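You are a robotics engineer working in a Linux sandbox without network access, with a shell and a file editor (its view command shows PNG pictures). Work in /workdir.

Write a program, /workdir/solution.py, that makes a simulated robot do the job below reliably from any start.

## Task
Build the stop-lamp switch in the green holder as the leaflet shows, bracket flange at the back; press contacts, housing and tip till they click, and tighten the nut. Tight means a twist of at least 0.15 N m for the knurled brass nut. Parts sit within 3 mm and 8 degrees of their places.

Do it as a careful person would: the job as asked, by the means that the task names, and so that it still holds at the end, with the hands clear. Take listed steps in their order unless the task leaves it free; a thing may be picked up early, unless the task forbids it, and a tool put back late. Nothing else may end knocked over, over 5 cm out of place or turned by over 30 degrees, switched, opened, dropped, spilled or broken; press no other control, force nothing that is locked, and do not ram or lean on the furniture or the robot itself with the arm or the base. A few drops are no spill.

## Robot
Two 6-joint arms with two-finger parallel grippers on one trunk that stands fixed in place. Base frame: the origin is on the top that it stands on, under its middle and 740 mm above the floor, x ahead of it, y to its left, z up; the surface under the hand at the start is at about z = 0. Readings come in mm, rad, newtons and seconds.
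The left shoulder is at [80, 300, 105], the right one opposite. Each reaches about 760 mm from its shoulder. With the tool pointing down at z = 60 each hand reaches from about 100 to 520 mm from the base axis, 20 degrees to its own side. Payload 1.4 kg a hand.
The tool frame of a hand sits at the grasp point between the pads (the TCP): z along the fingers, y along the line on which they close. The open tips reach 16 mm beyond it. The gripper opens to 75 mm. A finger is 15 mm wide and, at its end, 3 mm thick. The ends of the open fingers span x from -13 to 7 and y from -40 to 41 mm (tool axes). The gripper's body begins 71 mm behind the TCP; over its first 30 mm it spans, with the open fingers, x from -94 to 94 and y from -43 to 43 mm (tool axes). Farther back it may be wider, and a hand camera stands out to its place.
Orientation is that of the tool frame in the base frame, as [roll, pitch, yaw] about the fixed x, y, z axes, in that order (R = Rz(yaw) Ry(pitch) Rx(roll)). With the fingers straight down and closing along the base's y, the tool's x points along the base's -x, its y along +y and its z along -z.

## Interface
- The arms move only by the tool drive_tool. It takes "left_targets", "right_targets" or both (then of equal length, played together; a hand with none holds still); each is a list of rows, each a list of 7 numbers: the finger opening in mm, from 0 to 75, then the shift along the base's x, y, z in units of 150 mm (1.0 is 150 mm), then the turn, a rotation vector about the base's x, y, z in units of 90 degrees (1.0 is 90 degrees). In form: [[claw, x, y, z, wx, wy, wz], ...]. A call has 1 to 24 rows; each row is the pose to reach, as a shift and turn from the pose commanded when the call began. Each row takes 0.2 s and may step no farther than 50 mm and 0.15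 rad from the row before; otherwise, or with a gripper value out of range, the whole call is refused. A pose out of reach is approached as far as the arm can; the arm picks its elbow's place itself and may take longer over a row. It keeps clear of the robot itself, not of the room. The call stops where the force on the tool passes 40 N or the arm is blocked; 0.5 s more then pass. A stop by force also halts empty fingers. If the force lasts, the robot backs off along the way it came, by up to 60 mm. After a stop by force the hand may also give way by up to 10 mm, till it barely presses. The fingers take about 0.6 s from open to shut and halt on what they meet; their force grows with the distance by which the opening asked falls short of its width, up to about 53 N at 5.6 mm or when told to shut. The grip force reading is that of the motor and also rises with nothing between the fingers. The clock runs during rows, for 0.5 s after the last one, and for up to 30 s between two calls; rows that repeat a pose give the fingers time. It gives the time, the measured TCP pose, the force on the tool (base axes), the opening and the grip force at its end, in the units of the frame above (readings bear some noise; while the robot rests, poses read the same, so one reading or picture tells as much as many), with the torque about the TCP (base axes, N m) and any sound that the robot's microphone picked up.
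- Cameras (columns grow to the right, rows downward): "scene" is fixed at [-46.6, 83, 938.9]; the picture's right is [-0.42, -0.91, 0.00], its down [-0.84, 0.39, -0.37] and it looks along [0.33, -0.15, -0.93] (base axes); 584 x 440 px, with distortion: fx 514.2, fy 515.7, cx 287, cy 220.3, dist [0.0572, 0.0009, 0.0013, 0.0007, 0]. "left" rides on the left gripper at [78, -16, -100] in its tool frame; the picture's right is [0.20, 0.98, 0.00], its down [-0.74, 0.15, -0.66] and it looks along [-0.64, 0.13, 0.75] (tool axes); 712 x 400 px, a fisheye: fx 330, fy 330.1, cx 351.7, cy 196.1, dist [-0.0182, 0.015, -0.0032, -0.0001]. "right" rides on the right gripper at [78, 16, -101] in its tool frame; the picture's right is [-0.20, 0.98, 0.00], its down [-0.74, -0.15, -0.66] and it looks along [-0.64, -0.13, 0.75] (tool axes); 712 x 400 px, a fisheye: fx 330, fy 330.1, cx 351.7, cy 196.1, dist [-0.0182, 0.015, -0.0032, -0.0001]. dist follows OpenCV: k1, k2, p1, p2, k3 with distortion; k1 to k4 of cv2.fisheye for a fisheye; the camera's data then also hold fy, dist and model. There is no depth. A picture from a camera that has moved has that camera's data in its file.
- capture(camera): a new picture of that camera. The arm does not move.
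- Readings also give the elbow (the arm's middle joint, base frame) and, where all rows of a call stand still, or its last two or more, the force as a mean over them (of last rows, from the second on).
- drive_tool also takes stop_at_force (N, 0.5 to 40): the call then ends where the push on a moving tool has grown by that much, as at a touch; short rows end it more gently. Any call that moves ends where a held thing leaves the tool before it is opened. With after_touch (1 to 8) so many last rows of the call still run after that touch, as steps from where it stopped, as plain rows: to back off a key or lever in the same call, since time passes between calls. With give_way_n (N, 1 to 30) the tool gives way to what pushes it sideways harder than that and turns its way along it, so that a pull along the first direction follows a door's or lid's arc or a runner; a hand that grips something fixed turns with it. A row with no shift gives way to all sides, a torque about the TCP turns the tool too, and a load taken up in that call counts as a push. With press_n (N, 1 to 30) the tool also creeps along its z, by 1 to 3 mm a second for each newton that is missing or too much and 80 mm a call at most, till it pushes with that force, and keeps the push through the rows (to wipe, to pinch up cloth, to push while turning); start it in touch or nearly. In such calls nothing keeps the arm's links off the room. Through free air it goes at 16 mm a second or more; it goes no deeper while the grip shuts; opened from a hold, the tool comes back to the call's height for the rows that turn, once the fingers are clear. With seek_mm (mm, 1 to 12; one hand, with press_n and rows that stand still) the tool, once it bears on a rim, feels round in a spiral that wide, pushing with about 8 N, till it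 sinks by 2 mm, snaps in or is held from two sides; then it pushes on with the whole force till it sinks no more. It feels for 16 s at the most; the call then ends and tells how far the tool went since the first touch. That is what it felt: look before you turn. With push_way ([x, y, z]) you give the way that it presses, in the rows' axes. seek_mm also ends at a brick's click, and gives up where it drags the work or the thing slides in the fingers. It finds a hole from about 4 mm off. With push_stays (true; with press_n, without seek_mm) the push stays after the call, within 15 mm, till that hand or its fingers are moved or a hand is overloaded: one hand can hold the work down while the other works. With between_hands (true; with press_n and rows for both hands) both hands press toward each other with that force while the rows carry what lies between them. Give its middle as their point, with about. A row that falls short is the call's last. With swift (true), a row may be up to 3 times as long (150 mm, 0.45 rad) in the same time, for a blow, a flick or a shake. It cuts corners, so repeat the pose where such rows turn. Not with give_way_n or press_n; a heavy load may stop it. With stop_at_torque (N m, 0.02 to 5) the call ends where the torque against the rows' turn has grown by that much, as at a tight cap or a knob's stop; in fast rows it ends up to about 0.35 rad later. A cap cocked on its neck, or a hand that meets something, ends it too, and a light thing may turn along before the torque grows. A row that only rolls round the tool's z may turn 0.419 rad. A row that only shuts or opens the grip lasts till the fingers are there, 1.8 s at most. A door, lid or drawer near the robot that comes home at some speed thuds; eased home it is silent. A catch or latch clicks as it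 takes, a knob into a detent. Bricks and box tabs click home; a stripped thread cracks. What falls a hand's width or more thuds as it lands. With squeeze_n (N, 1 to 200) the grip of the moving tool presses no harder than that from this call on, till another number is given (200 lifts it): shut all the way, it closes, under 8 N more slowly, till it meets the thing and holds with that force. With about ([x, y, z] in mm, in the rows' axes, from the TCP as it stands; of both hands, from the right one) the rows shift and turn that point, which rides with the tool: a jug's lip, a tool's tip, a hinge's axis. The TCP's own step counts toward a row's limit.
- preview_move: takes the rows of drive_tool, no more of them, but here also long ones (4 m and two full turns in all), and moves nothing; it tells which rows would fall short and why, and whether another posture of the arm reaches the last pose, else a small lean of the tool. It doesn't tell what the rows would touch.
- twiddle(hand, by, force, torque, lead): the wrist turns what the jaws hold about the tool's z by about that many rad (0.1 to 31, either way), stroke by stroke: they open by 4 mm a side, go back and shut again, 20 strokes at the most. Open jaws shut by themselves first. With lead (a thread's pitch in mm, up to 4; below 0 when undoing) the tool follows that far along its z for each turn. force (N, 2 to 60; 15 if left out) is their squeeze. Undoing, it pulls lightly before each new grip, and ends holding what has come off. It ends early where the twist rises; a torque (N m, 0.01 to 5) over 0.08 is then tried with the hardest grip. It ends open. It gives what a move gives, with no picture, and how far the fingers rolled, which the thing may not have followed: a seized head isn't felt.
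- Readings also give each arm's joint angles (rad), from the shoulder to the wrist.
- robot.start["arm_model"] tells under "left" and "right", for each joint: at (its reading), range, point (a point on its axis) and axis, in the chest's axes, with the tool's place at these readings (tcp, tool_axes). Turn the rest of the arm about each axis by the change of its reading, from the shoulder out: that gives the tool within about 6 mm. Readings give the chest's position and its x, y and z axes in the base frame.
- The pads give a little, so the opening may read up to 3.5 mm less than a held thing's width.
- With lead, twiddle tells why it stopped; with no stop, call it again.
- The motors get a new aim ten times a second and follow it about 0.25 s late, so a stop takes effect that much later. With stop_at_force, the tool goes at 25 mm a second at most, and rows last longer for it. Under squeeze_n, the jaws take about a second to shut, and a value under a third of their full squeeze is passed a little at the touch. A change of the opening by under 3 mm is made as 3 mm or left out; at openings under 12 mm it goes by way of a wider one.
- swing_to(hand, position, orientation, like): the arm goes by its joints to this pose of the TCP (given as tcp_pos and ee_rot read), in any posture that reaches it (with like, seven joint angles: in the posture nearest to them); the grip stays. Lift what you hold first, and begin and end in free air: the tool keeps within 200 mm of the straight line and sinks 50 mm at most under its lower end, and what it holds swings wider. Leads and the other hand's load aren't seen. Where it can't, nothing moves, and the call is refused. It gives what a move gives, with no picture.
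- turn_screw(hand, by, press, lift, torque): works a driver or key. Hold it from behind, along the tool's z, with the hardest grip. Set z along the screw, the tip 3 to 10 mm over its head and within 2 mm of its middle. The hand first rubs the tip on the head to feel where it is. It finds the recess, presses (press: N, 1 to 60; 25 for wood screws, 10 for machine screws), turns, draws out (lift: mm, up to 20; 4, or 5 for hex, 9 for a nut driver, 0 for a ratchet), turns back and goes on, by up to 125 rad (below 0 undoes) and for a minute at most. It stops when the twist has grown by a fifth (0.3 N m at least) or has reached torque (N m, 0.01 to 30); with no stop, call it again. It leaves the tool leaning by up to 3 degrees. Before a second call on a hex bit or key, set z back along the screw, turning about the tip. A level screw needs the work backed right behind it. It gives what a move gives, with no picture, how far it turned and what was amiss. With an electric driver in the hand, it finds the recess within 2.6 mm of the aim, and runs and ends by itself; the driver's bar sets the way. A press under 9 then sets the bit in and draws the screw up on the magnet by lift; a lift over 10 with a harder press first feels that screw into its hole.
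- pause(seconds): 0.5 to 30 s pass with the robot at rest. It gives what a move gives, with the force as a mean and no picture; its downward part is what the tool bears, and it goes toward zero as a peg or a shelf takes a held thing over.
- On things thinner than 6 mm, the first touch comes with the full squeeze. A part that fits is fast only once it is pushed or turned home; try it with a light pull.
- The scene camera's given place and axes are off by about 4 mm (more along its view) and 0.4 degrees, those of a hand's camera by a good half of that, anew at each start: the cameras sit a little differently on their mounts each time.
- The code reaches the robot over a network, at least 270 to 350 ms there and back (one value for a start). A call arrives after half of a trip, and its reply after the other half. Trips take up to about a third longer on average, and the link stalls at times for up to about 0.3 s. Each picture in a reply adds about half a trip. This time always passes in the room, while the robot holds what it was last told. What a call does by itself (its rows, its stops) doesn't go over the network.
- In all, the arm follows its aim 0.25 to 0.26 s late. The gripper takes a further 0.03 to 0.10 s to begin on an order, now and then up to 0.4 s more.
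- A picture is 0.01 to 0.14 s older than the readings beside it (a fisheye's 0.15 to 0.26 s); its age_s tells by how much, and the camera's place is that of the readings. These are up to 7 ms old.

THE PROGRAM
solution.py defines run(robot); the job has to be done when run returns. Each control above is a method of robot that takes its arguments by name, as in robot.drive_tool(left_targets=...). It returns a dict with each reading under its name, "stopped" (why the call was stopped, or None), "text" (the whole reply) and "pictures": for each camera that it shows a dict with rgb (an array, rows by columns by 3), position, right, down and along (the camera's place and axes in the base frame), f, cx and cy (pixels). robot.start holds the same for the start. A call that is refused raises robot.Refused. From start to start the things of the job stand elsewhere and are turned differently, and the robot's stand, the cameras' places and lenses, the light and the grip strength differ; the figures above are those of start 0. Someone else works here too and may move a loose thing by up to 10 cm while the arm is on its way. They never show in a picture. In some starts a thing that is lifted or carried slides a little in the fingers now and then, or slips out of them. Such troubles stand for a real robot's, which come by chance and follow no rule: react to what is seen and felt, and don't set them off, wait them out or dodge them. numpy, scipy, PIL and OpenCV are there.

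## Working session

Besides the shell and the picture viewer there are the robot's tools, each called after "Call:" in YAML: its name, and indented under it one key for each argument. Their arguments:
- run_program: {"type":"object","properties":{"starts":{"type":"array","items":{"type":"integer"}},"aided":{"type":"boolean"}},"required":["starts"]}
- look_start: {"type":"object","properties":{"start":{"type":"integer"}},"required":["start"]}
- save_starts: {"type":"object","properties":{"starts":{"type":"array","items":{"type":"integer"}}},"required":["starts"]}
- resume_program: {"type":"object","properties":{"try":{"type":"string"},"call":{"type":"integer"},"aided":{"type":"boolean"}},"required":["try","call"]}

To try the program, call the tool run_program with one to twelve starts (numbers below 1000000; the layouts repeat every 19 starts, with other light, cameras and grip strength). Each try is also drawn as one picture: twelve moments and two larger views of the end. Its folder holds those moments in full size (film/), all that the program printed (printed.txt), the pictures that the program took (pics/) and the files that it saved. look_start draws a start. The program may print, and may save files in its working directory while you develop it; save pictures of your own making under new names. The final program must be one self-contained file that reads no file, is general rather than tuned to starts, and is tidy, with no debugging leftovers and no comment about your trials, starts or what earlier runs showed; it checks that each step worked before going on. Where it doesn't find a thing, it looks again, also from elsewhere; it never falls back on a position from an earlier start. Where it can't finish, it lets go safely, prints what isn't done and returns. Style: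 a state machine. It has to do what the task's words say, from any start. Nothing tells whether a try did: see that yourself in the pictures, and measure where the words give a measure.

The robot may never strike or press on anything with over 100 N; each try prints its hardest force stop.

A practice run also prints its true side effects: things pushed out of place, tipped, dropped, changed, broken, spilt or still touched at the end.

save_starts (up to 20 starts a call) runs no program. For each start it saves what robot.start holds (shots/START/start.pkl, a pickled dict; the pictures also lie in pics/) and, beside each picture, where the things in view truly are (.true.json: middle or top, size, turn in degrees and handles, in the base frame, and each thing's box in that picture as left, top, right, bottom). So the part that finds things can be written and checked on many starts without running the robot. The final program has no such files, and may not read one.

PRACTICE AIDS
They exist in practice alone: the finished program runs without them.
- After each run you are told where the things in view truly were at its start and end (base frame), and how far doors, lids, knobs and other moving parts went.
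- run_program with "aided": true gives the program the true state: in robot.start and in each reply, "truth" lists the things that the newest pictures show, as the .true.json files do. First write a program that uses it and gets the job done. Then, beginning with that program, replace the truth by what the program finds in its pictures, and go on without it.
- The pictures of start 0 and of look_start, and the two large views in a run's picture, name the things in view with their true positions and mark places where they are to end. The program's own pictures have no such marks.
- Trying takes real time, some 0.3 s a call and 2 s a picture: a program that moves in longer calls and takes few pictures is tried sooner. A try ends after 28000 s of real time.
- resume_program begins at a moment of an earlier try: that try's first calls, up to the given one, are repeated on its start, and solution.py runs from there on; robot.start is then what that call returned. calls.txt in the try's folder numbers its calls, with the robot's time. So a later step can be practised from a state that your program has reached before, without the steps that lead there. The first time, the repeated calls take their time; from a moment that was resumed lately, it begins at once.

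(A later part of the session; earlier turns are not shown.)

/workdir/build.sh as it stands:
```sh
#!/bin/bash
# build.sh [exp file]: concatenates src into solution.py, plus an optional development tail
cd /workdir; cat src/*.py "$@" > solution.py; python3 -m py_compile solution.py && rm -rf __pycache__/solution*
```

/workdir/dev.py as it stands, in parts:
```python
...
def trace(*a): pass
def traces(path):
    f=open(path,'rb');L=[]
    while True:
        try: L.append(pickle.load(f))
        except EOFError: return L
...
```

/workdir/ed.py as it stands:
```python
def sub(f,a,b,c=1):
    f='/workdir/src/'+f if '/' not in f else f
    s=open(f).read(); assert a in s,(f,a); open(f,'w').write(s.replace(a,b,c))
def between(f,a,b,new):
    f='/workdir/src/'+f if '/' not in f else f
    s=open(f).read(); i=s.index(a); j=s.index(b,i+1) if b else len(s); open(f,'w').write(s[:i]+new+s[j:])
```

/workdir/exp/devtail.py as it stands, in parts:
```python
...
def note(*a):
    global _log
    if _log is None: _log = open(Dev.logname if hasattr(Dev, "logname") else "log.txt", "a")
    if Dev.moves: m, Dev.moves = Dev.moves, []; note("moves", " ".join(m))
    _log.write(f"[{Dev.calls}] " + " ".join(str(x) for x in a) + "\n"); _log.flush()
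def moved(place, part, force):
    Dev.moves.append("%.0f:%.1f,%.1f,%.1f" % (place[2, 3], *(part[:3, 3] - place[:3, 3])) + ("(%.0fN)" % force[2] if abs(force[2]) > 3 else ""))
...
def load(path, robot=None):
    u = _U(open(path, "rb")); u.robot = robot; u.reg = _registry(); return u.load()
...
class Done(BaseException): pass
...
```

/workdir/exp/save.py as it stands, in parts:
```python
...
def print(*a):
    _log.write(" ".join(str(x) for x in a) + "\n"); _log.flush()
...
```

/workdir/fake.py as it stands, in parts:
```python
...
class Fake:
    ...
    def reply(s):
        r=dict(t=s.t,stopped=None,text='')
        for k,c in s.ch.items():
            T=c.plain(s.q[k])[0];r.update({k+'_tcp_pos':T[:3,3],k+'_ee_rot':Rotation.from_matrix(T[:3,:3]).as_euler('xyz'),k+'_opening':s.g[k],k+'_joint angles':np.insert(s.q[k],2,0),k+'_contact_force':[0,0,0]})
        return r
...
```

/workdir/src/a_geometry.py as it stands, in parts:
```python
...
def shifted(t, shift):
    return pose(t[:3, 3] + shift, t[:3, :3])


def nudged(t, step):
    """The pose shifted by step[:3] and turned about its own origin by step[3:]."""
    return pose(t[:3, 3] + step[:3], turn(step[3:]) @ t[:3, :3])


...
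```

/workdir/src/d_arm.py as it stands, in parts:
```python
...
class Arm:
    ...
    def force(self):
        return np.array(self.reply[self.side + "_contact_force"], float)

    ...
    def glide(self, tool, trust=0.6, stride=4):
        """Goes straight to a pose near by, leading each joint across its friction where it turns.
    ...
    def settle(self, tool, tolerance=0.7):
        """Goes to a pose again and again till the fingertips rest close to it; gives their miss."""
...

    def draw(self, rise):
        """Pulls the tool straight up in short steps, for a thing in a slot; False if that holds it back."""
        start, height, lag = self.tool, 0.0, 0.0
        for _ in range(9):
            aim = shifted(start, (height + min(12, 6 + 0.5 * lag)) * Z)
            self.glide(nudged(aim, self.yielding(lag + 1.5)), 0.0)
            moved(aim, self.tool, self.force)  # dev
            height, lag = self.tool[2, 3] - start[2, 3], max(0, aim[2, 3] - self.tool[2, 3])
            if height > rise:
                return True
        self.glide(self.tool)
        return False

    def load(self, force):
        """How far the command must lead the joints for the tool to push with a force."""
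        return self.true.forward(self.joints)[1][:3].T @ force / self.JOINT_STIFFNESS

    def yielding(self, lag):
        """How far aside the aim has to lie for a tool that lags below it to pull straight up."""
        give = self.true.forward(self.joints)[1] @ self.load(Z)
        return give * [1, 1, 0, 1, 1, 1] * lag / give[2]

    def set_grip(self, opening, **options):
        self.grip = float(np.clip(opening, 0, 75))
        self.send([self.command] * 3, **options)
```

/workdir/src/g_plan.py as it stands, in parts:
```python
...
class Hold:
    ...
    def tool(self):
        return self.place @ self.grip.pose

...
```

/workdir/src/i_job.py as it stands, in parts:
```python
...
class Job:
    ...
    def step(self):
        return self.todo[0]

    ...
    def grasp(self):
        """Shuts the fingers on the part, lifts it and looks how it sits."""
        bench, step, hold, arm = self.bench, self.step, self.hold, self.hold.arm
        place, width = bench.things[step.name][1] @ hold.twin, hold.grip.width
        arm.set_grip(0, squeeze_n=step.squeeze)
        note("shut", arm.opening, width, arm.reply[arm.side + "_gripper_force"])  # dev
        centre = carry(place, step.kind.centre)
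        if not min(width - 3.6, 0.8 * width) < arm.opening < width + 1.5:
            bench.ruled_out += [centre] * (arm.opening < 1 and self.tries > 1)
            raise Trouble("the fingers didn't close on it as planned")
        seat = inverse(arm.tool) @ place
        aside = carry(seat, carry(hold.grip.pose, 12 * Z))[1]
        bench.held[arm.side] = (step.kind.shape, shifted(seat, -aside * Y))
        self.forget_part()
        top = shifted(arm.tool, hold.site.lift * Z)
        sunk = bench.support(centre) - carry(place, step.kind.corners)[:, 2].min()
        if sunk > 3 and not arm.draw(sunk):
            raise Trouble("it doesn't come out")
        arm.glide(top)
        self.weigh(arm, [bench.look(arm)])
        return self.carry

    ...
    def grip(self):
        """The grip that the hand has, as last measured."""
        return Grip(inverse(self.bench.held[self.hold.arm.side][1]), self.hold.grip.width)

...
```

```bash
cd /workdir && ls runs/028_start49/snap | grep jpg | sed -n '8,26p' | tr '\n' ' '; ls runs/028_start49/pics | grep png | sed -n '45,75p' | tr '\n' ' '; cat sheet.py; sed -n 1,30p tools.py
```

```text
0109_rightcontact_take.jpg 0112_rightcontact_take.jpg 0116_rightcontact_take.jpg 0148_rightcontact_audit.jpg 0154_rightcontact_find.jpg 0156_rightcontact_take.jpg 0159_rightcontact_take.jpg 0161_rightcontact_take.jpg 0200_rightcontact_audit.jpg 0206_rightcontact_find.jpg 0208_rightcontact_take.jpg 0210_rightcontact_take.jpg 0212_rightcontact_take.jpg 0233_rightcontact_grasp.jpg 0243_rightcontact_audit.jpg 0250_rightcontact_find.jpg 0252_rightcontact_take.jpg 0254_rightcontact_take.jpg 0264_rightcontact_take.jpg 1010_right.png 1011_left.png 1018_right.png 1019_left.png 1026_right.png 1027_left.png 1034_right.png 1035_left.png 1047_right.png 1048_left.png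 1051_right.png 1052_left.png 1058_right.png 1059_left.png 105_right.png 1066_right.png 1067_left.png 106_left.png 1074_right.png 1075_left.png 1082_right.png 1083_left.png 1097_right.png 1105_right.png 1107_right.png 1109_right.png 110_right.png 111_left.png 1121_right.png 1124_right.png 1125_left.png import sys,cv2,numpy as np,glob,os
# sheet.py out cols scale x0,y0,x1,y1 files...
out,cols,sc,box=sys.argv[1],int(sys.argv[2]),float(sys.argv[3]),sys.argv[4]
ims=[]
for f in sys.argv[5:]:
    im=cv2.imread(f)
    if box!='-':
        x0,y0,x1,y1=map(int,box.split(','));im=im[y0:y1,x0:x1]
    im=cv2.resize(im,None,fx=sc,fy=sc,interpolation=cv2.INTER_CUBIC)
    cv2.putText(im,os.path.basename(f)[:-4],(3,16),0,0.55,(0,0,255),2);ims.append(im)
h=max(i.shape[0] for i in ims);w=max(i.shape[1] for i in ims)
ims=[cv2.copyMakeBorder(i,0,h-i.shape[0],0,w-i.shape[1],0) for i in ims]
while len(ims)%cols: ims.append(ims[0]*0)
cv2.imwrite('v/'+out+'.png',np.vstack([np.hstack(ims[k:k+cols]) for k in range(0,len(ims),cols)]))
import cv2,numpy as np,json,pickle
def project(cam,P):
    P=np.asarray(P,float); d=P-np.asarray(cam['position'])
    x=d@np.asarray(cam['right']); y=d@np.asarray(cam['down']); z=d@np.asarray(cam['along'])
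    k=cam['dist']
    if cam['model']=='fisheye':
        r=np.hypot(x,y)+1e-9; t=np.arctan2(r,z); t2=t*t
        td=t*(1+t2*(k[0]+t2*(k[1]+t2*(k[2]+t2*k[3]))))
        a,b=td*x/r,td*y/r
    else:
        x=x/z;y=y/z;r2=x*x+y*y; g=1+r2*(k[0]+r2*(k[1]+r2*k[4]))
        a=x*g+2*k[2]*x*y+k[3]*(r2+2*x*x); b=y*g+k[2]*(r2+2*y*y)+2*k[3]*x*y
    return np.stack([cam['f']*a+cam['cx'],cam['fy']*b+cam['cy']],-1)
def top(cam,im,x0,x1,y0,y1,z=0,s=1.0):
    X,Y=np.meshgrid(np.arange(x1,x0,-1/s),np.arange(y1,y0,-1/s),indexing='ij')
    uv=project(cam,np.stack([X,Y,np.full_like(X,z)],-1)).astype(np.float32)
    return cv2.remap(im,uv[...,0],uv[...,1],cv2.INTER_CUBIC)
def load(p):
    cam=json.load(open(p+'.json')); return cam,cv2.imread(p+'.png')
def vview(cam,im,P,half=25,n=300):
    C=np.asarray(cam['position']);P=np.asarray(P,float);a=P-C;D=np.linalg.norm(a);a/=D
    r=np.cross(a,[0,0,1]);r/=np.linalg.norm(r);d=np.cross(a,r)
    u=np.linspace(-half,half,n);U,V=np.meshgrid(u,u)
    uv=project(cam,P+U[...,None]*r+V[...,None]*d).astype(np.float32)
    return cv2.remap(im,uv[...,0],uv[...,1],cv2.INTER_LANCZOS4)
def grid(ims,cols):
    ims=list(ims)
    while len(ims)%cols: ims.append(ims[0]*0)
    return np.vstack([np.hstack(ims[k:k+cols]) for k in range(0,len(ims),cols)])
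```

```bash
cd /workdir && S=runs/028_start49/snap; python3 sheet.py a 5 1 - $S/0116_rightcontact_take.jpg $S/0154_rightcontact_find.jpg $S/0161_rightcontact_take.jpg $S/0206_rightcontact_find.jpg $S/0212_rightcontact_take.jpg; python3 - <<'EOF'
import cv2,numpy as np
S='/workdir/runs/028_start49/snap/'
ims=[cv2.imread(S+n+'.jpg') for n in ('0116_rightcontact_take','0154_rightcontact_find','0161_rightcontact_take','0206_rightcontact_find')]
cv2.imwrite('/workdir/v/a.png',np.hstack(ims))
EOF
```

```text
(no output)
```

View /workdir/v/a.png

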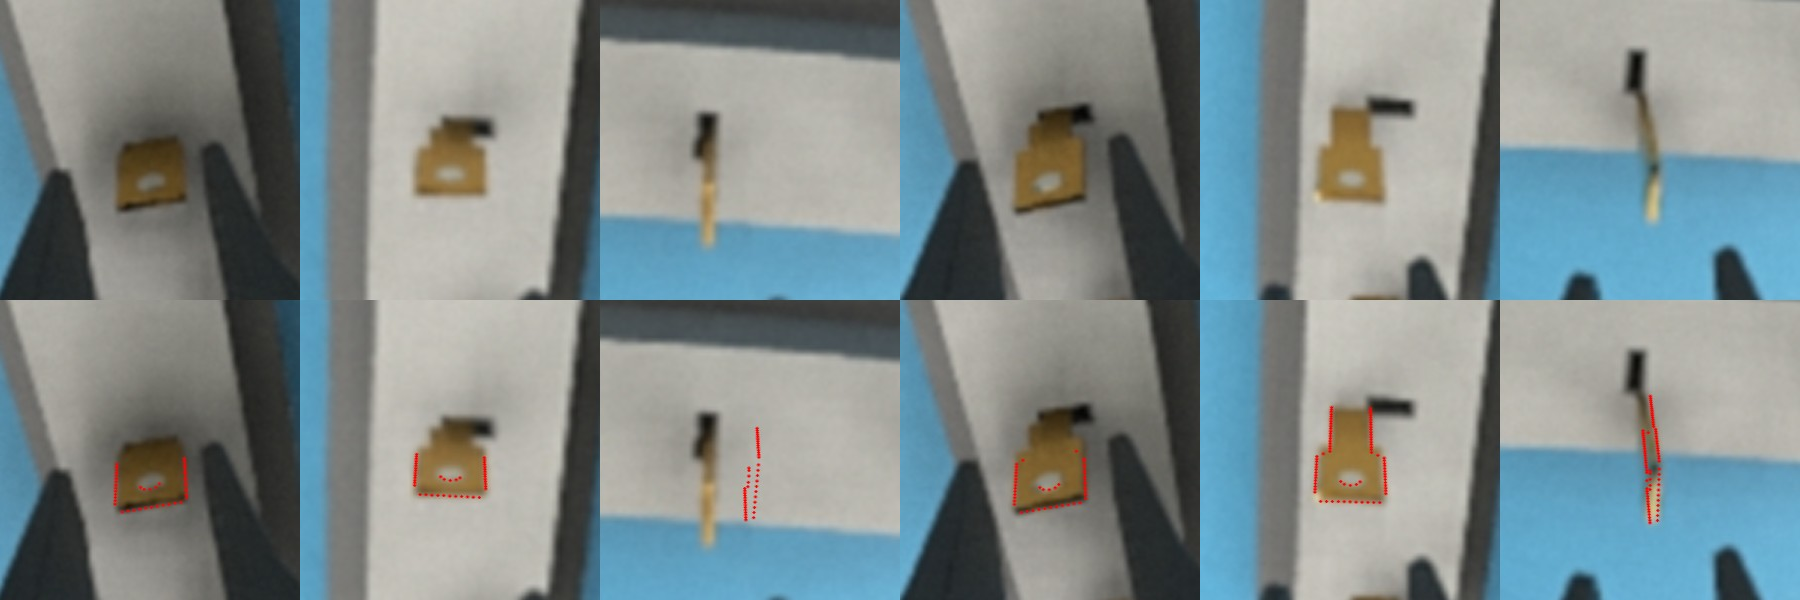

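```bash
cd /workdir && for d in runs/02[578]_start*; do awk -v d=${d#runs/} '/== find/{p=$4} / take 0.0/{t=$4" "$5" "$6" | "$8" "$9" "$10} / sight /{s=$5" "$6} / shut /{sh=$3; w=1; next} w==1{w=0; if (p ~ /contact/ && $2=="moves") {$1="";$2=""; print d, substr(p,1,1), s, t, sh, substr($0,1,125)}}' $d/log.txt; done | cut -c5-200
```

```text
start32 r (0.2 0.6 (-0.1 -0.1 -0.6 | -0.1 -0.2 0.2) 8.4   49:0.5,-0.9,0.9 55:1.3,-1.5,0.3 62:1.4,-1.2,-2.6
start32 l (0.1 0.2 (-0.6 0.7 1.2 | 0.3 0.1 0.2) 8.4   49:-0.4,0.1,-2.4 54:1.1,-1.0,-3.0 59:1.7,-0.6,-2.4 63:1.8,-0.7,-5.5 67:2.6,-0.2,-2.4
start33 r (-0.1 0.1 (0.4 -0.1 -0.2 | -0.0 -0.2 -0.3) 8.2   48:-0.2,-1.0,-1.9 54:0.1,-1.3,-2.5 58:1.2,-1.7,-2.3 63:0.6,-3.8,-0.8
start33 l (0.1 -0.1 (-0.2 0.4 0.4 | -0.1 0.3 0.1) 8.2   48:0.1,0.2,1.3 55:0.3,0.3,-0.5 61:0.6,1.3,1.6
start34 r (-0.1 0.1 (-0.2 0.2 -0.5 | -0.2 0.2 -0.0) 8.5   49:0.3,-1.4,-0.1 55:1.0,-1.0,0.5 62:0.7,-1.3,0.1
start34 l (-0.1 0.0 (-0.4 0.7 0.1 | 0.1 -0.1 0.2) 8.5   48:1.8,-0.3,0.8 54:2.4,1.1,4.3
start35 r (0.1 0.1 (0.4 0.2 -0.0 | 0.2 0.2 -0.3) 8.4   47:0.5,0.7,3.1 57:0.1,0.0,2.8
start35 l (0.1 -1.2 (0.1 -0.2 -0.5 | -0.2 0.1 -0.0) 8.4   49:-0.3,0.0,1.6 56:-0.0,0.1,0.3 62:0.5,0.1,-0.8
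start36 r (0.2 -2.0 (-0.2 0.1 -0.3 | 0.2 -0.2 0.0) 8.3   48:1.0,-1.1,-0.9 54:1.6,-1.6,-2.1 58:1.2,-2.6,-1.2 64:1.7,-3.0,-1.1
start36 l (-0.0 0.2 (0.1 -0.1 0.1 | 0.0 0.0 -0.0) 8.3   48:-0.9,0.9,2.3 56:-1.1,0.2,0.5 63:-0.6,-0.6,0.2
start37 r (0.1 0.3 (-0.3 -0.1 0.4 | -0.1 0.0 0.0) 8.4   47:0.7,-1.3,-1.3 53:0.6,-2.2,3.5 62:-0.6,-3.2,-1.0
start37 l (0.1 0.1 (-0.8 0.0 0.1 | -0.1 -0.0 0.1) 8.4   48:0.5,0.2,1.0 55:0.7,-0.3,-0.9 61:0.6,-1.0,-1.8
start40 r (0.0 -1.6 (0.2 0.5 0.5 | 0.1 -0.1 0.1) 8.4   48:-0.0,-1.2,-0.3 54:0.1,-1.2,-0.4 60:-0.5,-1.9,-1.4
start40 l (0.2 0.2 (0.1 0.9 0.7 | 0.2 -0.1 0.2) 8.4   47:0.5,0.3,0.4 54:0.8,0.5,-0.2 59:0.5,1.1,0.8
start42 r (-0.0 -1.2 (0.1 0.0 0.4 | 0.0 0.1 -0.1) 8.4   49:0.2,-0.6,1.3 56:0.7,-1.5,0.2 62:1.7,-1.0,1.5
start47 r (0.1 -0.1 (-0.3 0.6 -0.1 | -0.0 0.2 0.1) 8.5   48:0.4,-0.8,-1.2 54:1.3,-0.8,1.3 61:1.4,-1.5,0.1
start47 l (-0.0 -2.4 (0.3 -0.1 -0.6 | 0.6 -0.1 -0.1) 8.5   49:0.2,0.2,1.5 56:-0.1,0.7,0.7 63:-0.7,1.0,0.3
start39 r (-0.0 0.0 (-0.3 -0.1 0.3 | 0.1 0.0 0.0) 8.4   47:0.8,-1.1,0.8 54:1.2,-0.9,1.8 62:0.5,-1.1,0.9
start39 l (0.2 0.2 (0.8 -0.1 0.2 | 0.1 0.0 -0.1) 8.4   47:0.1,0.3,0.5 54:-0.6,-0.3,-0.2 60:0.7,1.3,0.5
start41 r (0.2 -1.5 (0.4 0.2 0.4 | -0.1 -0.1 0.1) 8.4   48:0.7,-1.3,-1.0 54:0.8,-1.5,-1.2 59:1.0,-2.4,-1.0
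start41 l (-0.1 -2.7 (-0.2 -0.6 -0.4 | -0.1 0.2 0.0) 8.4   48:1.1,-0.3,-0.4 54:1.0,-0.5,-0.3 60:0.7,0.2,0.4
start43 r (-0.1 0.0 (-0.2 0.4 0.5 | 0.1 -0.2 0.1) 8.4   47:0.5,-1.3,-0.2 53:0.7,-1.4,-0.3 59:0.5,-3.0,0.3
start43 l (-0.1 0.0 (-0.4 0.5 0.4 | -0.0 -0.1 0.2) 8.4   48:-0.2,0.3,1.3 55:-0.4,-0.2,1.4 62:0.3,-0.5,-1.0
start46 r (-0.0 0.2 (0.4 0.0 -0.4 | -0.1 -0.2 -0.1) 8.4   49:1.2,-1.1,0.7 55:0.9,-1.6,1.7 63:0.6,-2.0,2.3
start46 l (0.0 0.3 (0.2 0.1 -0.3 | -0.1 0.2 -0.0) 8.4   50:-0.1,0.3,3.0 59:0.4,-0.0,2.0
start52 r (0.1 0.1 (0.2 0.5 -0.0 | 0.1 0.0 -0.0) 8.4   48:-0.1,-0.4,1.0 55:0.7,-0.6,1.2 62:-0.2,-1.2,1.4
start52 l (0.2 1.1 (0.7 -0.1 -0.3 | -0.1 0.2 -0.1) 8.4   48:0.4,0.1,1.7 56:0.7,0.7,3.1
start53 r (-0.0 0.1 (-0.2 -0.6 0.6 | -0.1 0.0 0.2) 8.4   47:0.6,-0.5,0.9 54:0.9,0.4,2.3 63:0.7,-2.1,0.4
start53 l (-0.0 0.2 (-0.5 0.4 -0.2 | -0.1 0.1 -0.0) 8.4   49:1.4,-0.6,-0.0 54:1.0,-0.3,-0.9 60:1.4,0.1,0.2
start61 r (0.0 -0.3 (-0.2 0.6 -0.2 | 0.2 0.1 -0.2) 8.4   48:-0.2,-0.8,1.5 55:1.1,0.2,2.8
start61 l (0.0 0.5 (0.1 0.7 -0.4 | 0.3 0.1 0.2) 8.4   49:0.3,0.4,-0.7 54:0.4,0.5,-0.0 60:1.0,0.5,-0.9
start66 r (-0.1 0.5 (-0.0 -0.5 0.5 | 0.1 -0.2 -0.4) 8.6   48:-0.0,-1.0,0.3 54:0.2,-0.9,-0.2 60:-0.0,-1.8,0.1
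start66 l (0.1 -0.2 (-0.1 0.2 -0.6 | -0.1 0.2 -0.1) 8.6   49:-0.4,0.3,-0.9 54:-0.1,0.3,0.8 61:0.8,1.1,0.7
start44 r (-0.0 0.0 (-0.5 0.5 -0.3 | 0.0 -0.1 0.2) 8.4   48:1.1,-1.1,0.1 54:1.0,-0.6,0.2 61:1.2,-0.4,1.3
start44 l (-0.1 0.3 (0.0 -0.5 -0.2 | -0.3 -0.2 -0.2) 8.4   48:-0.4,-0.4,1.7 56:-0.5,-0.3,1.9
start45 r (0.2 0.1 (-0.1 -0.4 -0.4 | -0.1 0.2 0.2) 8.6   49:-0.3,-0.4,0.4 56:0.5,0.5,2.5 64:-0.9,-1.8,0.4
start45 l (0.1 0.3 (-0.9 0.5 0.0 | 0.1 0.1 -0.0) 8.6   46:0.2,-0.1,3.0 55:-0.6,-1.6,1.7
start48 r (0.1 0.1 (0.1 0.2 0.2 | 0.1 -0.1 -0.3) 8.4   49:0.6,-1.7,-0.7 55:1.5,-1.7,0.1 61:1.1,-2.1,0.6
start48 l (-0.2 -0.2 (-0.3 0.3 0.2 | 0.2 -0.1 -0.0) 8.4   48:2.5,-1.2,1.6 56:3.1,-0.9,2.2
start49 r (0.1 -0.1 (0.1 0.3 0.2 | -0.1 0.0 0.0) 8.6   48:1.1,-1.2,-4.1(-5N) 52:0.4,-0.8,-7.3(-10N) 55:0.5,-1.2,-9.2(-21N) 56:0.4,-1.1,-9.6(-11N) 57:0.5,-1.1,-10.2(-15N) 58:0.2,-
start49 r (0.1 0.4 (0.2 0.5 0.0 | -0.1 -0.1 0.1) 8.6   47:-0.8,-0.1,-4.4(-11N) 51:-1.3,-0.3,-6.8(-11N) 54:-0.8,-0.5,-9.3(-19N) 55:-0.9,-0.4,-10.3(-23N) 56:-0.7,-0.5,-10.5(-25N) 5
start49 l (-0.0 0.2 (0.2 -0.6 0.1 | -0.0 0.1 -0.1) 8.6   49:0.2,0.1,0.9 56:1.5,2.0,3.3
start50 r (0.1 0.1 (-1.0 0.0 -0.9 | -0.0 -0.0 0.2) 8.4   49:0.6,-1.7,0.1 55:0.2,-1.2,-0.5 61:0.8,-2.9,-0.9
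start50 l (0.1 0.2 (0.1 -0.7 -0.6 | -0.2 0.1 -0.0) 8.4   49:1.4,-1.3,-0.4 54:1.1,-1.2,-0.9 60:1.0,-3.4,-0.4
start51 r (0.2 0.2 (-1.4 0.8 -0.3 | 0.2 0.1 0.2) 8.2   49:-0.6,-0.8,-1.6 54:0.0,-1.0,-1.6 60:0.0,-2.6,-1.4 65:-0.0,-2.5,-0.9
start51 l (-0.0 -2.1 (0.0 -0.7 -0.1 | -0.1 0.1 -0.1) 8.2   48:0.4,-0.2,0.2 54:1.2,0.3,-0.3 60:0.7,0.9,-0.3
start54 r (0.0 0.0 (-0.2 -0.3 0.4 | -0.1 0.1 0.2) 8.4   49:0.0,0.3,-0.5 55:-0.1,0.1,0.9 62:0.4,1.0,2.7
start54 l (-0.0 0.2 (-0.4 -0.1 0.4 | -0.1 0.1 -0.0) 8.4   48:0.3,-0.8,-1.1 54:1.3,-1.0,-0.9 59:2.1,-0.4,-0.2
start57 r (0.0 0.2 (0.8 1.5 0.2 | 0.3 -0.2 0.2) 8.4   46:-0.2,-0.1,-3.9(-10N) 50:0.4,-0.7,-7.0(-15N) 53:-0.3,-0.3,-8.5(-16N) 55:-0.1,-0.5,-9.8(-18N) 56:0.7,-1.1,-10.4(-14N) 57:0
start57 r (0.0 0.3 (0.1 -0.1 0.4 | -0.0 -0.0 0.1) 8.4   47:-0.5,-0.7,-4.2(-6N) 51:-0.7,-0.8,-7.2(-9N) 53:-0.6,-0.8,-9.0(-21N) 55:-1.4,-0.4,-9.9(-20N) 56:-0.7,-0.8,-10.5(-13N) 57:-
start57 r (-1.9 0.6 (-1.2 -1.8 0.8 | -0.3 0.5 0.1) 8.4   44:-0.0,0.2,1.3 51:0.1,-0.0,-0.1 57:1.5,-1.3,1.4
```

```bash
cd /workdir && cat > t4.py <<'EOF'
from dev import *
for r in sorted(glob.glob('runs/02[4578]_start*')):
    L=traces(r+'/trace.pkl'); out=[]
    for i,t in enumerate(L):
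        s=t['side']
        if t['state']=='grasp' and L[i-1]['state']=='take' and 7.5<t['reply'][s+'_opening']<9 and t['reply'][s+'_gripper_force']>45:
            p=[np.array(L[j]['reply'][s+'_tcp_pos']) for j in (i-2,i-1,i,i+1)]; f=[np.array(L[j]['reply'][s+'_contact_force']) for j in (i-1,i,i+1)]
            e=[np.array(L[j]['reply'][s+'_ee_rot']) for j in (i-1,i)]
            if f[2][2]<-4.5 or abs(p[2]-p[1]).max()>0.45 or r[-2:] in('26','49','57'): print(r[5:],t['call'],'shut d',(p[2]-p[1]).round(1),'rot',((e[1]-e[0]+3.1416)%6.2832-3.1416).round(3)*1000,'F',f[0],f[1],f[2],'pull',(p[3]-p[2]).round(1))
            else: out.append(1)
EOF
python3 t4.py
```

```text
025_start32 116 shut d [-0.5  0.5 -0.1] rot [0. 0. 2.] F [-0.5 -0.5 -1.7] [0.7 2.6 0.2] [-1.2 -0.3 -0.4] pull [ 0.7 -0.7  6.9]
025_start32 181 shut d [0.4 0.4 1.4] rot [0. 0. 0.] F [1.9 4.7 0.6] [-3.7 -5.5  0. ] [-0.3 -2.2 -1.2] pull [ 0.  -0.2  3.6]
025_start33 143 shut d [-0.5  0.2  0.1] rot [0. 0. 2.] F [ 1.3  2.5 -0.2] [ 0.1 -0.9  0.6] [ 1.4  0.  -1.5] pull [ 0. -1.  4.]
025_start34 352 shut d [-0.1 -0.1 -0.5] rot [-2. -1.  6.] F [-0.5 -0.1  1. ] [-1.3  0.3  0.2] [ 0.7  0.6 -1.5] pull [ 0.6 -0.2 26.3]
025_start36 199 shut d [ 0.4 -0.8  0. ] rot [ 0. -1.  1.] F [1.4 5.1 0.3] [1.7 4.  0.1] [-0.9 -1.6 -2.1] pull [-0.8  0.7  8.1]
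025_start40 126 shut d [0.5 0.2 0.7] rot [ 0.  3. -2.] F [ 0.3  0.6 -2.2] [ 1.2  1.7 -0.4] [ 0.7  0.6 -0.2] pull [-0.2 -1.3  5.5]
027_start38 117 shut d [ 0.5  0.2 -0.5] rot [-2.  0. -1.] F [0.5 1.  1. ] [-2.9 -4.7  0.2] [ 1.6  1.4 -0.8] pull [-0.2 -0.4  6. ]
027_start38 175 shut d [0.8 0.9 2.4] rot [4. 1. 0.] F [-0.1 -1.6 -1.3] [-2.6 -4.1 -0.3] [ 0.7  0.  -2.6] pull [-0.7 -0.4  3.1]
027_start41 118 shut d [0.1 0.5 0.5] rot [2. 0. 1.] F [ 1.7  3.6 -0.7] [0.3 0.6 0. ] [-0.5  0.1 -1.7] pull [ 0.7 -1.5  4.7]
027_start41 184 shut d [-0.9  0.7 -0.1] rot [-2. -1.  3.] F [-2.  -1.1  0.1] [2.  4.3 4.3] [ 0.8  2.2 -1.4] pull [ 1.1 -0.2  5.7]
027_start43 161 shut d [ 0.5 -0.1  0. ] rot [1. 1. 0.] F [2.1 4.8 0.5] [1.1 2.5 0.5] [-1.4 -3.2 -1.5] pull [-0.5  0.5  7.4]
027_start52 118 shut d [-0.7  0.3  0.4] rot [ 0. -2.  3.] F [-1.1 -5.1  0.9] [-1.1 -2.7 -0.4] [-1.1 -0.2 -1.7] pull [ 0.1 -0.3  6.6]
027_start66 124 shut d [-0.8 -0.1  0.5] rot [-2.  4. -2.] F [ 0.4 -0.7 -2.2] [2.  5.2 1.5] [ 0.  -0.3 -1.4] pull [-0.2 -0.9  6.2]
027_start66 174 shut d [ 1.  -0.2  0.1] rot [ 0.  2. -1.] F [ 0.4  0.  -0.8] [-1.5 -1.8  0.1] [-0.7  1.1 -1.8] pull [-0.9  0.3  5.5]
028_start44 161 shut d [-0.5  0.4  0.1] rot [2. 2. 2.] F [-0.4 -1.5 10.5] [ 1.2 -1.5 11.8] [ 0.7  0.4 -1.6] pull [ 0.5 -0.9 25.2]
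028_start44 197 shut d [ 0.  -1.9  0.1] rot [11. -6.  5.] F [0.  4.3 1.3] [-1.4  2.9  1.6] [-0.6  2.9  0.1] pull [-0.2  0.7 25.2]
028_start44 242 shut d [-0.5  0.5 -0.5] rot [ 0.  0. -1.] F [-0.7 -1.1  0.9] [-0.6 -2.1  1.6] [ 0.2 -1.9 -0.5] pull [-0.3 -0.5  7.8]
028_start45 114 shut d [-0.2 -0.2  0.7] rot [-2. -2. -1.] F [0.8 1.5 0.8] [-1.7 -3.4  0.2] [2.9 3.4 0.8] pull [-0.2 -0.5  6.4]
028_start45 167 shut d [ 0.1 -0.1 -1.5] rot [ 2. -5.  0.] F [ 0.3 -0.6  0.7] [0.6 0.3 2.7] [0.4 1.4 0.5] pull [-0.1 -0.2  8.8]
028_start48 116 shut d [-0.2  0.7  1.5] rot [2. 7. 2.] F [ 0.3  1.9 -0.4] [-0.1  0.8  0. ] [ 0.5  2.9 -2. ] pull [ 0.4 -1.8  5.3]
028_start48 163 shut d [-0.6  0.3  0.2] rot [1. 6. 2.] F [2.1 4.2 0.5] [ 2.7  5.8 -0.2] [ 1.4  3.5 -0.2] pull [ 2.3 -1.4  7.5]
028_start48 236 shut d [-0.2 -1.1  0. ] rot [ 1. -2. -1.] F [-2.6 -1.7  5.7] [-3.1 -0.6  4.5] [-0.1  0.1 -1.8] pull [-0.2  1.1 27.2]
028_start49 121 shut d [1.2 0.5 0.6] rot [ 5.  3. -5.] F [1.9 4.9 0.4] [-1.  -1.1 -1.1] [ 1.1  1.9 -5.2] pull [ 0.9 -1.3  1.6]
028_start49 174 shut d [ 0.2 -0.5 -0.4] rot [ 0.  0. -2.] F [2.6 4.9 0.9] [1.9 4.5 0.7] [ -2.   -4.9 -11.4] pull [-0.8 -0.6  1.2]
028_start49 231 shut d [ 0.8 -0.5 -0.1] rot [3. 3. 2.] F [-0.5 -0.7 -1.3] [-1.1 -2.7 -0.2] [-1.9 -3.9 -0.7] pull [-0.4  1.3 26.5]
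028_start49 268 shut d [ 0.8 -3.7  0.2] rot [ 11. -21.   1.] F [-2.2 -2.1  6.4] [0.3 0.9 6.9] [ 0.4 -0.2 -1.3] pull [ 2.3  2.1 25.1]
028_start49 347 shut d [ 0.  -3.3 -0.6] rot [23.  2. 16.] F [-7.9 -3.8  8.7] [-8.5 -2.7 11.3] [-0.1  0.2 -1.6] pull [ 1.8  3.  23.2]
028_start49 423 shut d [-0.4 -0.1  0.8] rot [-4.  0.  0.] F [ 0.1 -1.4 -0.7] [1.2 2.9 0.6] [-0.6 -1.1 -1.3] pull [ 0.4 -0.1  7.5]
028_start50 158 shut d [-0.8  1.1  0.5] rot [ 2.  2. -4.] F [-1.4 -1.5 -0.1] [-2.3 -3.  -0.3] [-0.8  0.6 -2.7] pull [ 0.5 -1.8  6.1]
028_start50 212 shut d [-1.   0.3  0. ] rot [ 0. -2.  4.] F [0.2 0.1 0.2] [ 0.9 -0.5  1.6] [-0.4  0.9 -1.1] pull [ 1.6 -1.3  5.9]
028_start51 226 shut d [-0.4 -0.8 -0.3] rot [-2. -2. -2.] F [-1.  -3.9 -0.2] [1.9 2.6 2. ] [4.1 6.3 0.9] pull [ 0.  -0.3  6.2]
028_start54 198 shut d [ 0.1 -4.3 -0.8] rot [28.  0. 17.] F [-17.7  -4.4  26.5] [-19.4  -6.1  29.4] [-0.1  0.6 -2.2] pull [-2.  14.7 17.2]
028_start57 166 shut d [ 0.4 -0.8  0.3] rot [ 6. -5.  4.] F [-1.  -0.8  0.3] [0.6 1.4 3.1] [-1.3 -3.5 -9.8] pull [-0.2 -0.5  1.7]
028_start57 219 shut d [-0.4 -0.3 -0.1] rot [-7. -4. -2.] F [0.4 2.2 0. ] [-3.4 -5.6 -0.4] [-0.8  0.2 -6.3] pull [-0.7 -0.8  1.9]
028_start57 450 shut d [ 0.2 -0.5 -0.3] rot [-7.  0. -7.] F [ 1.1 -0.2  0.3] [1.  0.5 1.4] [ 1.5 -0.3 -1.6] pull [ 0.1 -0.1  7.4]
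028_start57 483 shut d [-0.5  2.9 -0.2] rot [-19.  -2.  -4.] F [ 1.3 -1.  12.1] [-1.1  3.4 11.5] [ 0.3 -1.  -1.6] pull [ 2.9 -2.  26.2]
028_start57 551 shut d [0.6 1.2 0.7] rot [-20.  -2. -23.] F [-2.6 -4.6  3.3] [-0.3 -0.2  1.1] [ 0.3  0.8 -2.5] pull [-1.5 -0.4 25.9]
```

```bash
cd /workdir && ls runs/028_start49/ck | grep rightcontact | head -8; cat > exp/cfg.py <<'EOF'
resume = "/workdir/runs/028_start49/ck/0120_rightcontact_grasp.pkl"
def hook(job):
    S = 50
    arm = job.hold.arm; home = job.bench.things[job.step.name][1] @ job.hold.twin @ job.hold.grip.pose
    for d in (0, 0.8, -0.8, 1.5, -1.5, 0, 2.2, -2.2, 3, -3, 4, -4):
        miss = arm.settle(shifted(home, d * X), 0.7); before = arm.tool
        arm.set_grip(0, squeeze_n=S); shut = arm.tool; f0 = arm.force; w = arm.opening
        arm.glide(shifted(shut, 6 * Z), 0.0)
        print("d %.1f at %.1f shut %.1f w %.1f F" % (d, before[0, 3] - home[0, 3], shut[0, 3] - home[0, 3], w), f0, "rise %.1f" % (arm.tool[2, 3] - shut[2, 3]), arm.force)
        if arm.tool[2, 3] - shut[2, 3] < 3 and arm.force[2] < -3.5:
            print("WEDGED"); break
        arm.glide(shifted(shut, 1.0 * Z), 0.0); arm.set_grip(18.8)
    raise Done()
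EOF
python3 - <<'EOF'
import re
print([l for l in open('/workdir/runs/028_start49/calls.txt').read().split('\n')[117:124]])
EOF
```

```text
0105_rightcontact_find.pkl
0105_rightcontact_plan.pkl
0105_rightcontact_take.pkl
0120_rightcontact_grasp.pkl
0131_rightcontact_recover.pkl
0143_rightcontact_audit.pkl
0148_rightcontact_find.pkl
0154_rightcontact_plan.pkl
['118 232.2 s drive_tool', '119 233.4 s drive_tool', '120 234.7 s drive_tool', '121 236.4 s drive_tool', '122 238.0 s drive_tool', '123 239.4 s drive_tool', '124 240.7 s drive_tool']
```

Call:
resume_program:
  try: "028_start49"
  call: 120

```text
start 49: the program ran to its end; ended at 238 s after 2 calls; force stops 0; side effects: sl contact is still touched; picture: runs/029_start49/film.png
truly, at the start (base frame, mm): white terminal base middle [179.0, -35.0, 14.0], turned -57.0 degrees; steel spring middle [414.0, -33.0, 7.0], turned -129.0 degrees; yellow slider middle [177.0, 38.0, 8.0], turned 74.0 degrees; black plunger middle [376.0, 64.0, 20.0], turned -97.0 degrees; pedal bracket middle [118.0, -135.0, 2.0], turned -79.0 degrees; steel washer middle [263.0, -247.0, 18.0], turned -90.0 degrees; brass contact middle [263.0, 97.0, 20.0], turned -90.0 degrees; blue switch housing middle [346.0, -16.0, 26.0], turned 93.0 degrees; knurled brass nut middle [407.0, -72.0, 5.0], turned 40.0 degrees; red rubber tip middle [354.0, -215.0, 6.0], turned 30.0 degrees; fifth switch plunger middle [405.0, 286.0, 31.0], slid to 0.0 (shut 0.0, open 8.0); white door switch middle [402.0, 287.0, 8.0], turned -20.0 degrees; sixth switch plunger middle [406.0, 225.0, 31.0], slid to 0.0 (shut 0.0, open 8.0); third switch plunger middle [325.0, 286.0, 31.0], slid to 0.0 (shut 0.0, open 8.0); white door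 switch middle [402.0, 224.0, 8.0], turned 7.0 degrees; white door switch middle [322.0, 287.0, 8.0], turned -20.0 degrees
truly, at the end (base frame, mm): white terminal base middle [318.0, -80.0, 25.0], turned -90.0 degrees; steel spring middle [414.0, -33.0, 7.0], turned -129.0 degrees; yellow slider middle [177.0, 38.0, 8.0], turned 74.0 degrees; black plunger middle [376.0, 64.0, 20.0], turned -97.0 degrees; pedal bracket middle [118.0, -135.0, 2.0], turned -79.0 degrees; brass contact middle [263.0, 97.0, 20.0], turned -90.0 degrees; brass contact middle [265.0, 60.0, 20.0], turned -87.0 degrees; blue switch housing middle [346.0, -16.0, 26.0], turned 93.0 degrees; knurled brass nut middle [407.0, -72.0, 5.0], turned 40.0 degrees; red rubber tip middle [354.0, -215.0, 6.0], turned 30.0 degrees; first switch plunger middle [246.0, 289.0, 31.0], slid to 0.0 (shut 0.0, open 8.0); white door switch middle [242.0, 289.0, 8.0], turned 13.0 degrees; third switch plunger middle [325.0, 286.0, 31.0], slid to 0.0 (shut 0.0, open 8.0); white door switch middle [322.0, 287.0, 8.0], turned -20.0 degrees; second switch plunger middle [246.0, 224.0, 31.0], slid to 0.0 (shut 0.0, open 8.0); white door switch middle [242.0, 224.0, 8.0], turned 1.0 degrees
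truly, parts that move: fifth switch plunger slides from 0 (shut) to 8 (open) mm: 0 at the start, 0 to 0 on the way, 0 at the end; sixth switch plunger slides from 0 (shut) to 8 (open) mm: 0 at the start, 0 to 0 on the way, 0 at the end; third switch plunger slides from 0 (shut) to 8 (open) mm: 0 at the start, 0 to 0 on the way, 0 at the end; first switch plunger slides from 0 (shut) to 8 (open) mm: 0 at the start, 0 to 0 on the way, 0 at the end; second switch plunger slides from 0 (shut) to 8 (open) mm: 0 at the start, 0 to 0 on the way, 0 at the end; fourth switch plunger slides from 0 (shut) to 8 (open) mm: 0 at the start, 0 to 0 on the way, 0 at the end
d 0.0 at -0.1 shut 0.9 w 8.6 F [ 0.3 -2.3  0. ] rise 1.8 [ 1.6  1.8 -5.1]
WEDGED
```

```bash
cd /workdir && sed -i 's/    S = 50/    S = 4/' exp/cfg.py
```

```text
(no output)
```

Call:
resume_program:
  try: "028_start49"
  call: 120

```text
start 49: the program ran to its end; ended at 370 s after 91 calls; force stops 0; side effects: none; picture: runs/030_start49/film.png
truly, at the start (base frame, mm): white terminal base middle [179.0, -35.0, 14.0], turned -57.0 degrees; steel spring middle [414.0, -33.0, 7.0], turned -129.0 degrees; yellow slider middle [177.0, 38.0, 8.0], turned 74.0 degrees; black plunger middle [376.0, 64.0, 20.0], turned -97.0 degrees; pedal bracket middle [118.0, -135.0, 2.0], turned -79.0 degrees; steel washer middle [263.0, -247.0, 18.0], turned -90.0 degrees; brass contact middle [263.0, 97.0, 20.0], turned -90.0 degrees; blue switch housing middle [346.0, -16.0, 26.0], turned 93.0 degrees; knurled brass nut middle [407.0, -72.0, 5.0], turned 40.0 degrees; red rubber tip middle [354.0, -215.0, 6.0], turned 30.0 degrees; fifth switch plunger middle [405.0, 286.0, 31.0], slid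 to 0.0 (shut 0.0, open 8.0); white door switch middle [402.0, 287.0, 8.0], turned -20.0 degrees; sixth switch plunger middle [406.0, 225.0, 31.0], slid to 0.0 (shut 0.0, open 8.0); third switch plunger middle [325.0, 286.0, 31.0], slid to 0.0 (shut 0.0, open 8.0); white door switch middle [402.0, 224.0, 8.0], turned 7.0 degrees; white door switch middle [322.0, 287.0, 8.0], turned -20.0 degrees
truly, at the end (base frame, mm): white terminal base middle [318.0, -80.0, 25.0], turned -90.0 degrees; steel spring middle [414.0, -33.0, 7.0], turned -129.0 degrees; yellow slider middle [177.0, 38.0, 8.0], turned 74.0 degrees; black plunger middle [376.0, 64.0, 20.0], turned -97.0 degrees; pedal bracket middle [118.0, -135.0, 2.0], turned -79.0 degrees; brass contact middle [263.0, 97.0, 20.0], turned -90.0 degrees; brass contact middle [263.0, 59.0, 20.0], turned -90.0 degrees; blue switch housing middle [346.0, -16.0, 26.0], turned 93.0 degrees; knurled brass nut middle [407.0, -72.0, 5.0], turned 40.0 degrees; red rubber tip middle [354.0, -215.0, 6.0], turned 30.0 degrees; first switch plunger middle [246.0, 289.0, 31.0], slid to 0.0 (shut 0.0, open 8.0); white door switch middle [242.0, 289.0, 8.0], turned 13.0 degrees; third switch plunger middle [325.0, 286.0, 31.0], slid to 0.0 (shut 0.0, open 8.0); white door switch middle [322.0, 287.0, 8.0], turned -20.0 degrees; second switch plunger middle [246.0, 224.0, 31.0], slid to 0.0 (shut 0.0, open 8.0); white door switch middle [242.0, 224.0, 8.0], turned 1.0 degrees
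truly, parts that move: fifth switch plunger slides from 0 (shut) to 8 (open) mm: 0 at the start, 0 to 0 on the way, 0 at the end; sixth switch plunger slides from 0 (shut) to 8 (open) mm: 0 at the start, 0 to 0 on the way, 0 at the end; third switch plunger slides from 0 (shut) to 8 (open) mm: 0 at the start, 0 to 0 on the way, 0 at the end; first switch plunger slides from 0 (shut) to 8 (open) mm: 0 at the start, 0 to 0 on the way, 0 at the end; second switch plunger slides from 0 (shut) to 8 (open) mm: 0 at the start, 0 to 0 on the way, 0 at the end
d 0.0 at -0.1 shut -0.5 w 9.0 F [2.6 3.7 1.3] rise 6.0 [-0.7 -0.2 -2.4]
d 0.8 at 0.9 shut 0.6 w 9.4 F [-2.3 -3.9  0. ] rise 5.6 [-0.4  2.2 -0.5]
d -0.8 at -0.4 shut -1.2 w 9.4 F [-0.7 -1.5  0.2] rise 8.1 [-0.4  0.2 -3.5]
d 1.5 at 1.8 shut 0.3 w 9.4 F [-1.2  0.2  0.7] rise 7.8 [-1.9 -3.  -1. ]
d -1.5 at -1.4 shut -0.6 w 9.4 F [ 0.7 -0.2  0.1] rise 5.3 [ 0.9  0.2 -2. ]
d 0.0 at 0.8 shut 0.5 w 9.4 F [-0.3 -2.6 -1.5] rise 5.2 [ 0.9  0.6 -2.2]
d 2.2 at 3.8 shut 1.1 w 9.4 F [0.8 3.7 2. ] rise 8.2 [-2.1 -2.6 -1.4]
d -2.2 at -1.5 shut -1.6 w 8.6 F [-2.1 -4.7 -1.9] rise 7.4 [-2.1 -5.  -0.9]
d 3.0 at 3.0 shut 0.6 w 9.4 F [0.5 2.9 1. ] rise 8.1 [-0.5 -1.3 -2. ]
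d -3.0 at -2.4 shut -2.0 w 9.4 F [-0.4 -1.4 -0.1] rise 5.3 [ 0.4  0.3 -1.2]
d 4.0 at 3.9 shut 0.9 w 9.4 F [0.4 2.2 1.5] rise 4.9 [-0.6  0.5 -1.1]
d -4.0 at -3.7 shut -2.7 w 9.4 F [0.7 2.  1.3] rise 5.4 [-0.9 -0.2 -1.4]
```

```bash
cd /workdir && cat > exp/cfg.py <<'EOF'
resume = "/workdir/runs/028_start49/ck/0120_rightcontact_grasp.pkl"
def hook(job):
    arm = job.hold.arm; home = job.bench.things[job.step.name][1] @ job.hold.twin @ job.hold.grip.pose
    for d in (0, 0.8, -0.8, 1.5, -1.5, 0, 1, 2.2, -2.2, 3, -3, 1, 2, -1, -2, 0, 4, -4):
        miss = arm.settle(shifted(home, d * X), 0.7); before = arm.tool
        arm.set_grip(0, squeeze_n=4); w0 = arm.opening; arm.set_grip(0, squeeze_n=50); shut = arm.tool; f0 = arm.reply["right_gripper_force"]; w = arm.opening
        arm.glide(shifted(shut, 6 * Z), 0.0)
        print("d %.1f at %.1f shut %.1f w %.1f %.1f F" % (d, before[0, 3] - home[0, 3], shut[0, 3] - home[0, 3], w0, w), f0, "rise %.1f" % (arm.tool[2, 3] - shut[2, 3]), arm.force[2])
        if arm.tool[2, 3] - shut[2, 3] < 3 and arm.force[2] < -3.5:
            print("WEDGED"); break
        arm.glide(shifted(shut, 1.0 * Z), 0.0); arm.set_grip(18.8)
    raise Done()
EOF
```

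```text
(no output)
```

Call:
resume_program:
  try: "028_start49"
  call: 120

```text
start 49: the program ran to its end; ended at 483 s after 166 calls; force stops 0; side effects: none; picture: runs/031_start49/film.png
truly, at the start (base frame, mm): white terminal base middle [179.0, -35.0, 14.0], turned -57.0 degrees; steel spring middle [414.0, -33.0, 7.0], turned -129.0 degrees; yellow slider middle [177.0, 38.0, 8.0], turned 74.0 degrees; black plunger middle [376.0, 64.0, 20.0], turned -97.0 degrees; pedal bracket middle [118.0, -135.0, 2.0], turned -79.0 degrees; steel washer middle [263.0, -247.0, 18.0], turned -90.0 degrees; brass contact middle [263.0, 97.0, 20.0], turned -90.0 degrees; blue switch housing middle [346.0, -16.0, 26.0], turned 93.0 degrees; knurled brass nut middle [407.0, -72.0, 5.0], turned 40.0 degrees; red rubber tip middle [354.0, -215.0, 6.0], turned 30.0 degrees; fifth switch plunger middle [405.0, 286.0, 31.0], slid to 0.0 (shut 0.0, open 8.0); white door switch middle [402.0, 287.0, 8.0], turned -20.0 degrees; sixth switch plunger middle [406.0, 225.0, 31.0], slid to 0.0 (shut 0.0, open 8.0); third switch plunger middle [325.0, 286.0, 31.0], slid to 0.0 (shut 0.0, open 8.0); white door switch middle [402.0, 224.0, 8.0], turned 7.0 degrees; white door switch middle [322.0, 287.0, 8.0], turned -20.0 degrees
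truly, at the end (base frame, mm): white terminal base middle [318.0, -80.0, 25.0], turned -90.0 degrees; steel spring middle [414.0, -33.0, 7.0], turned -129.0 degrees; yellow slider middle [177.0, 38.0, 8.0], turned 74.0 degrees; black plunger middle [376.0, 64.0, 20.0], turned -97.0 degrees; pedal bracket middle [118.0, -135.0, 2.0], turned -79.0 degrees; brass contact middle [263.0, 97.0, 20.0], turned -90.0 degrees; brass contact middle [263.0, 59.0, 20.0], turned -90.0 degrees; blue switch housing middle [346.0, -16.0, 26.0], turned 93.0 degrees; knurled brass nut middle [407.0, -72.0, 5.0], turned 40.0 degrees; red rubber tip middle [354.0, -215.0, 6.0], turned 30.0 degrees; first switch plunger middle [246.0, 289.0, 31.0], slid to 0.0 (shut 0.0, open 8.0); white door switch middle [242.0, 289.0, 8.0], turned 13.0 degrees; third switch plunger middle [325.0, 286.0, 31.0], slid to 0.0 (shut 0.0, open 8.0); white door switch middle [322.0, 287.0, 8.0], turned -20.0 degrees; second switch plunger middle [246.0, 224.0, 31.0], slid to 0.0 (shut 0.0, open 8.0); white door switch middle [242.0, 224.0, 8.0], turned 1.0 degrees
truly, parts that move: fifth switch plunger slides from 0 (shut) to 8 (open) mm: 0 at the start, 0 to 0 on the way, 0 at the end; sixth switch plunger slides from 0 (shut) to 8 (open) mm: 0 at the start, 0 to 0 on the way, 0 at the end; third switch plunger slides from 0 (shut) to 8 (open) mm: 0 at the start, 0 to 0 on the way, 0 at the end; first switch plunger slides from 0 (shut) to 8 (open) mm: 0 at the start, 0 to 0 on the way, 0 at the end; second switch plunger slides from 0 (shut) to 8 (open) mm: 0 at the start, 0 to 0 on the way, 0 at the end
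d 0.0 at -0.1 shut -0.4 w 9.0 8.6 F 53.0 rise 5.1 -1.6
d 0.8 at 1.5 shut 0.7 w 9.4 8.6 F 53.3 rise 4.9 -1.6
d -0.8 at -0.7 shut -1.0 w 9.4 8.6 F 53.4 rise 8.3 -1.2
d 1.5 at 1.4 shut 0.9 w 9.4 8.6 F 53.4 rise 6.2 -2.0
d -1.5 at -1.9 shut -2.1 w 9.4 8.6 F 51.3 rise 7.3 -1.1
d 0.0 at 0.2 shut -0.3 w 9.4 8.6 F 53.2 rise 4.3 -2.1
d 1.0 at 0.7 shut -0.7 w 9.4 8.6 F 51.6 rise 7.5 -1.4
d 2.2 at 2.8 shut -0.1 w 9.4 8.6 F 53.2 rise 7.0 -1.6
d -2.2 at -1.8 shut -1.8 w 9.4 8.6 F 53.0 rise 6.2 -1.2
d 3.0 at 3.1 shut 1.2 w 9.4 8.6 F 53.6 rise 6.7 -1.6
d -3.0 at -3.1 shut -2.1 w 9.4 8.6 F 53.2 rise 3.8 -2.5
d 1.0 at 0.8 shut -0.5 w 9.4 8.6 F 53.5 rise 5.5 -1.8
d 2.0 at 1.9 shut -0.4 w 9.4 8.6 F 53.1 rise 6.2 -1.9
d -1.0 at -1.1 shut -1.1 w 9.4 8.6 F 53.1 rise 6.6 -1.9
d -2.0 at -1.8 shut -1.5 w 9.4 8.6 F 53.2 rise 6.8 -2.0
d 0.0 at -0.9 shut 0.3 w 8.6 8.6 F 35.4 rise 5.8 -1.4
d 4.0 at 4.3 shut 1.3 w 9.4 8.6 F 53.1 rise 6.6 -1.7
d -4.0 at -3.0 shut -2.5 w 9.4 8.6 F 50.8 rise 5.3 -2.5
```

```bash
cd /workdir && cat > p.py <<'EOF'
from ed import *
between('src/d_arm.py','    def draw(self, rise):','    def load(self, force):','''    def draw(self, rise):
        """Pulls the tool straight up in short steps, for a thing in a slot; False if that holds it back.

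        A thing that sticks is eased and pulled again for as long as it comes.
        """
        start, height, eased = self.tool, 0.0, -9.0
        while height > eased + 0.7:
            eased, lag = height, 0.0
            for _ in range(6):
                aim = shifted(start, (height + min(13, 6 + 0.7 * lag)) * Z)
                self.glide(nudged(aim, self.yielding(lag + 1.5)), 0.0)
                moved(aim, self.tool, self.force)  # dev
                height, lag = self.tool[2, 3] - start[2, 3], max(0, aim[2, 3] - self.tool[2, 3])
                if height > rise and lag < 7:
                    return True
            self.glide(shifted(start, (height - 2) * Z), 0.0)
            height = self.tool[2, 3] - start[2, 3]
        return False

''')
sub('src/i_job.py','''        arm.set_grip(0, squeeze_n=step.squeeze)
''','''        for squeeze in (4, step.squeeze):
            arm.set_grip(0, squeeze_n=squeeze)
''')
sub('src/i_job.py','"""Shuts the fingers on the part, lifts it and looks how it sits."""','"""Shuts the fingers on the part, gently at first, lifts it and looks how it sits."""')
EOF
python3 p.py; cat ed.py; grep -n "def load" -B3 src/d_arm.py; cat > exp/cfg.py <<'EOF'
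resume = "/workdir/runs/028_start49/ck/0120_rightcontact_grasp.pkl"
def hook(job):
    arm = job.hold.arm
    arm.set_grip(0, squeeze_n=50)
    print(arm.draw(15.5)); note("x")
    raise Done()
EOF
./build.sh exp/devtail.py
```

```text
def sub(f,a,b,c=1):
    f='/workdir/src/'+f if '/' not in f else f
    s=open(f).read(); assert a in s,(f,a); open(f,'w').write(s.replace(a,b,c))
def between(f,a,b,new):
    f='/workdir/src/'+f if '/' not in f else f
    s=open(f).read(); i=s.index(a); j=s.index(b,i+1) if b else len(s); open(f,'w').write(s[:i]+new+s[j:])
370-            height = self.tool[2, 3] - start[2, 3]
371-        return False
372-
373:    def load(self, force):
```

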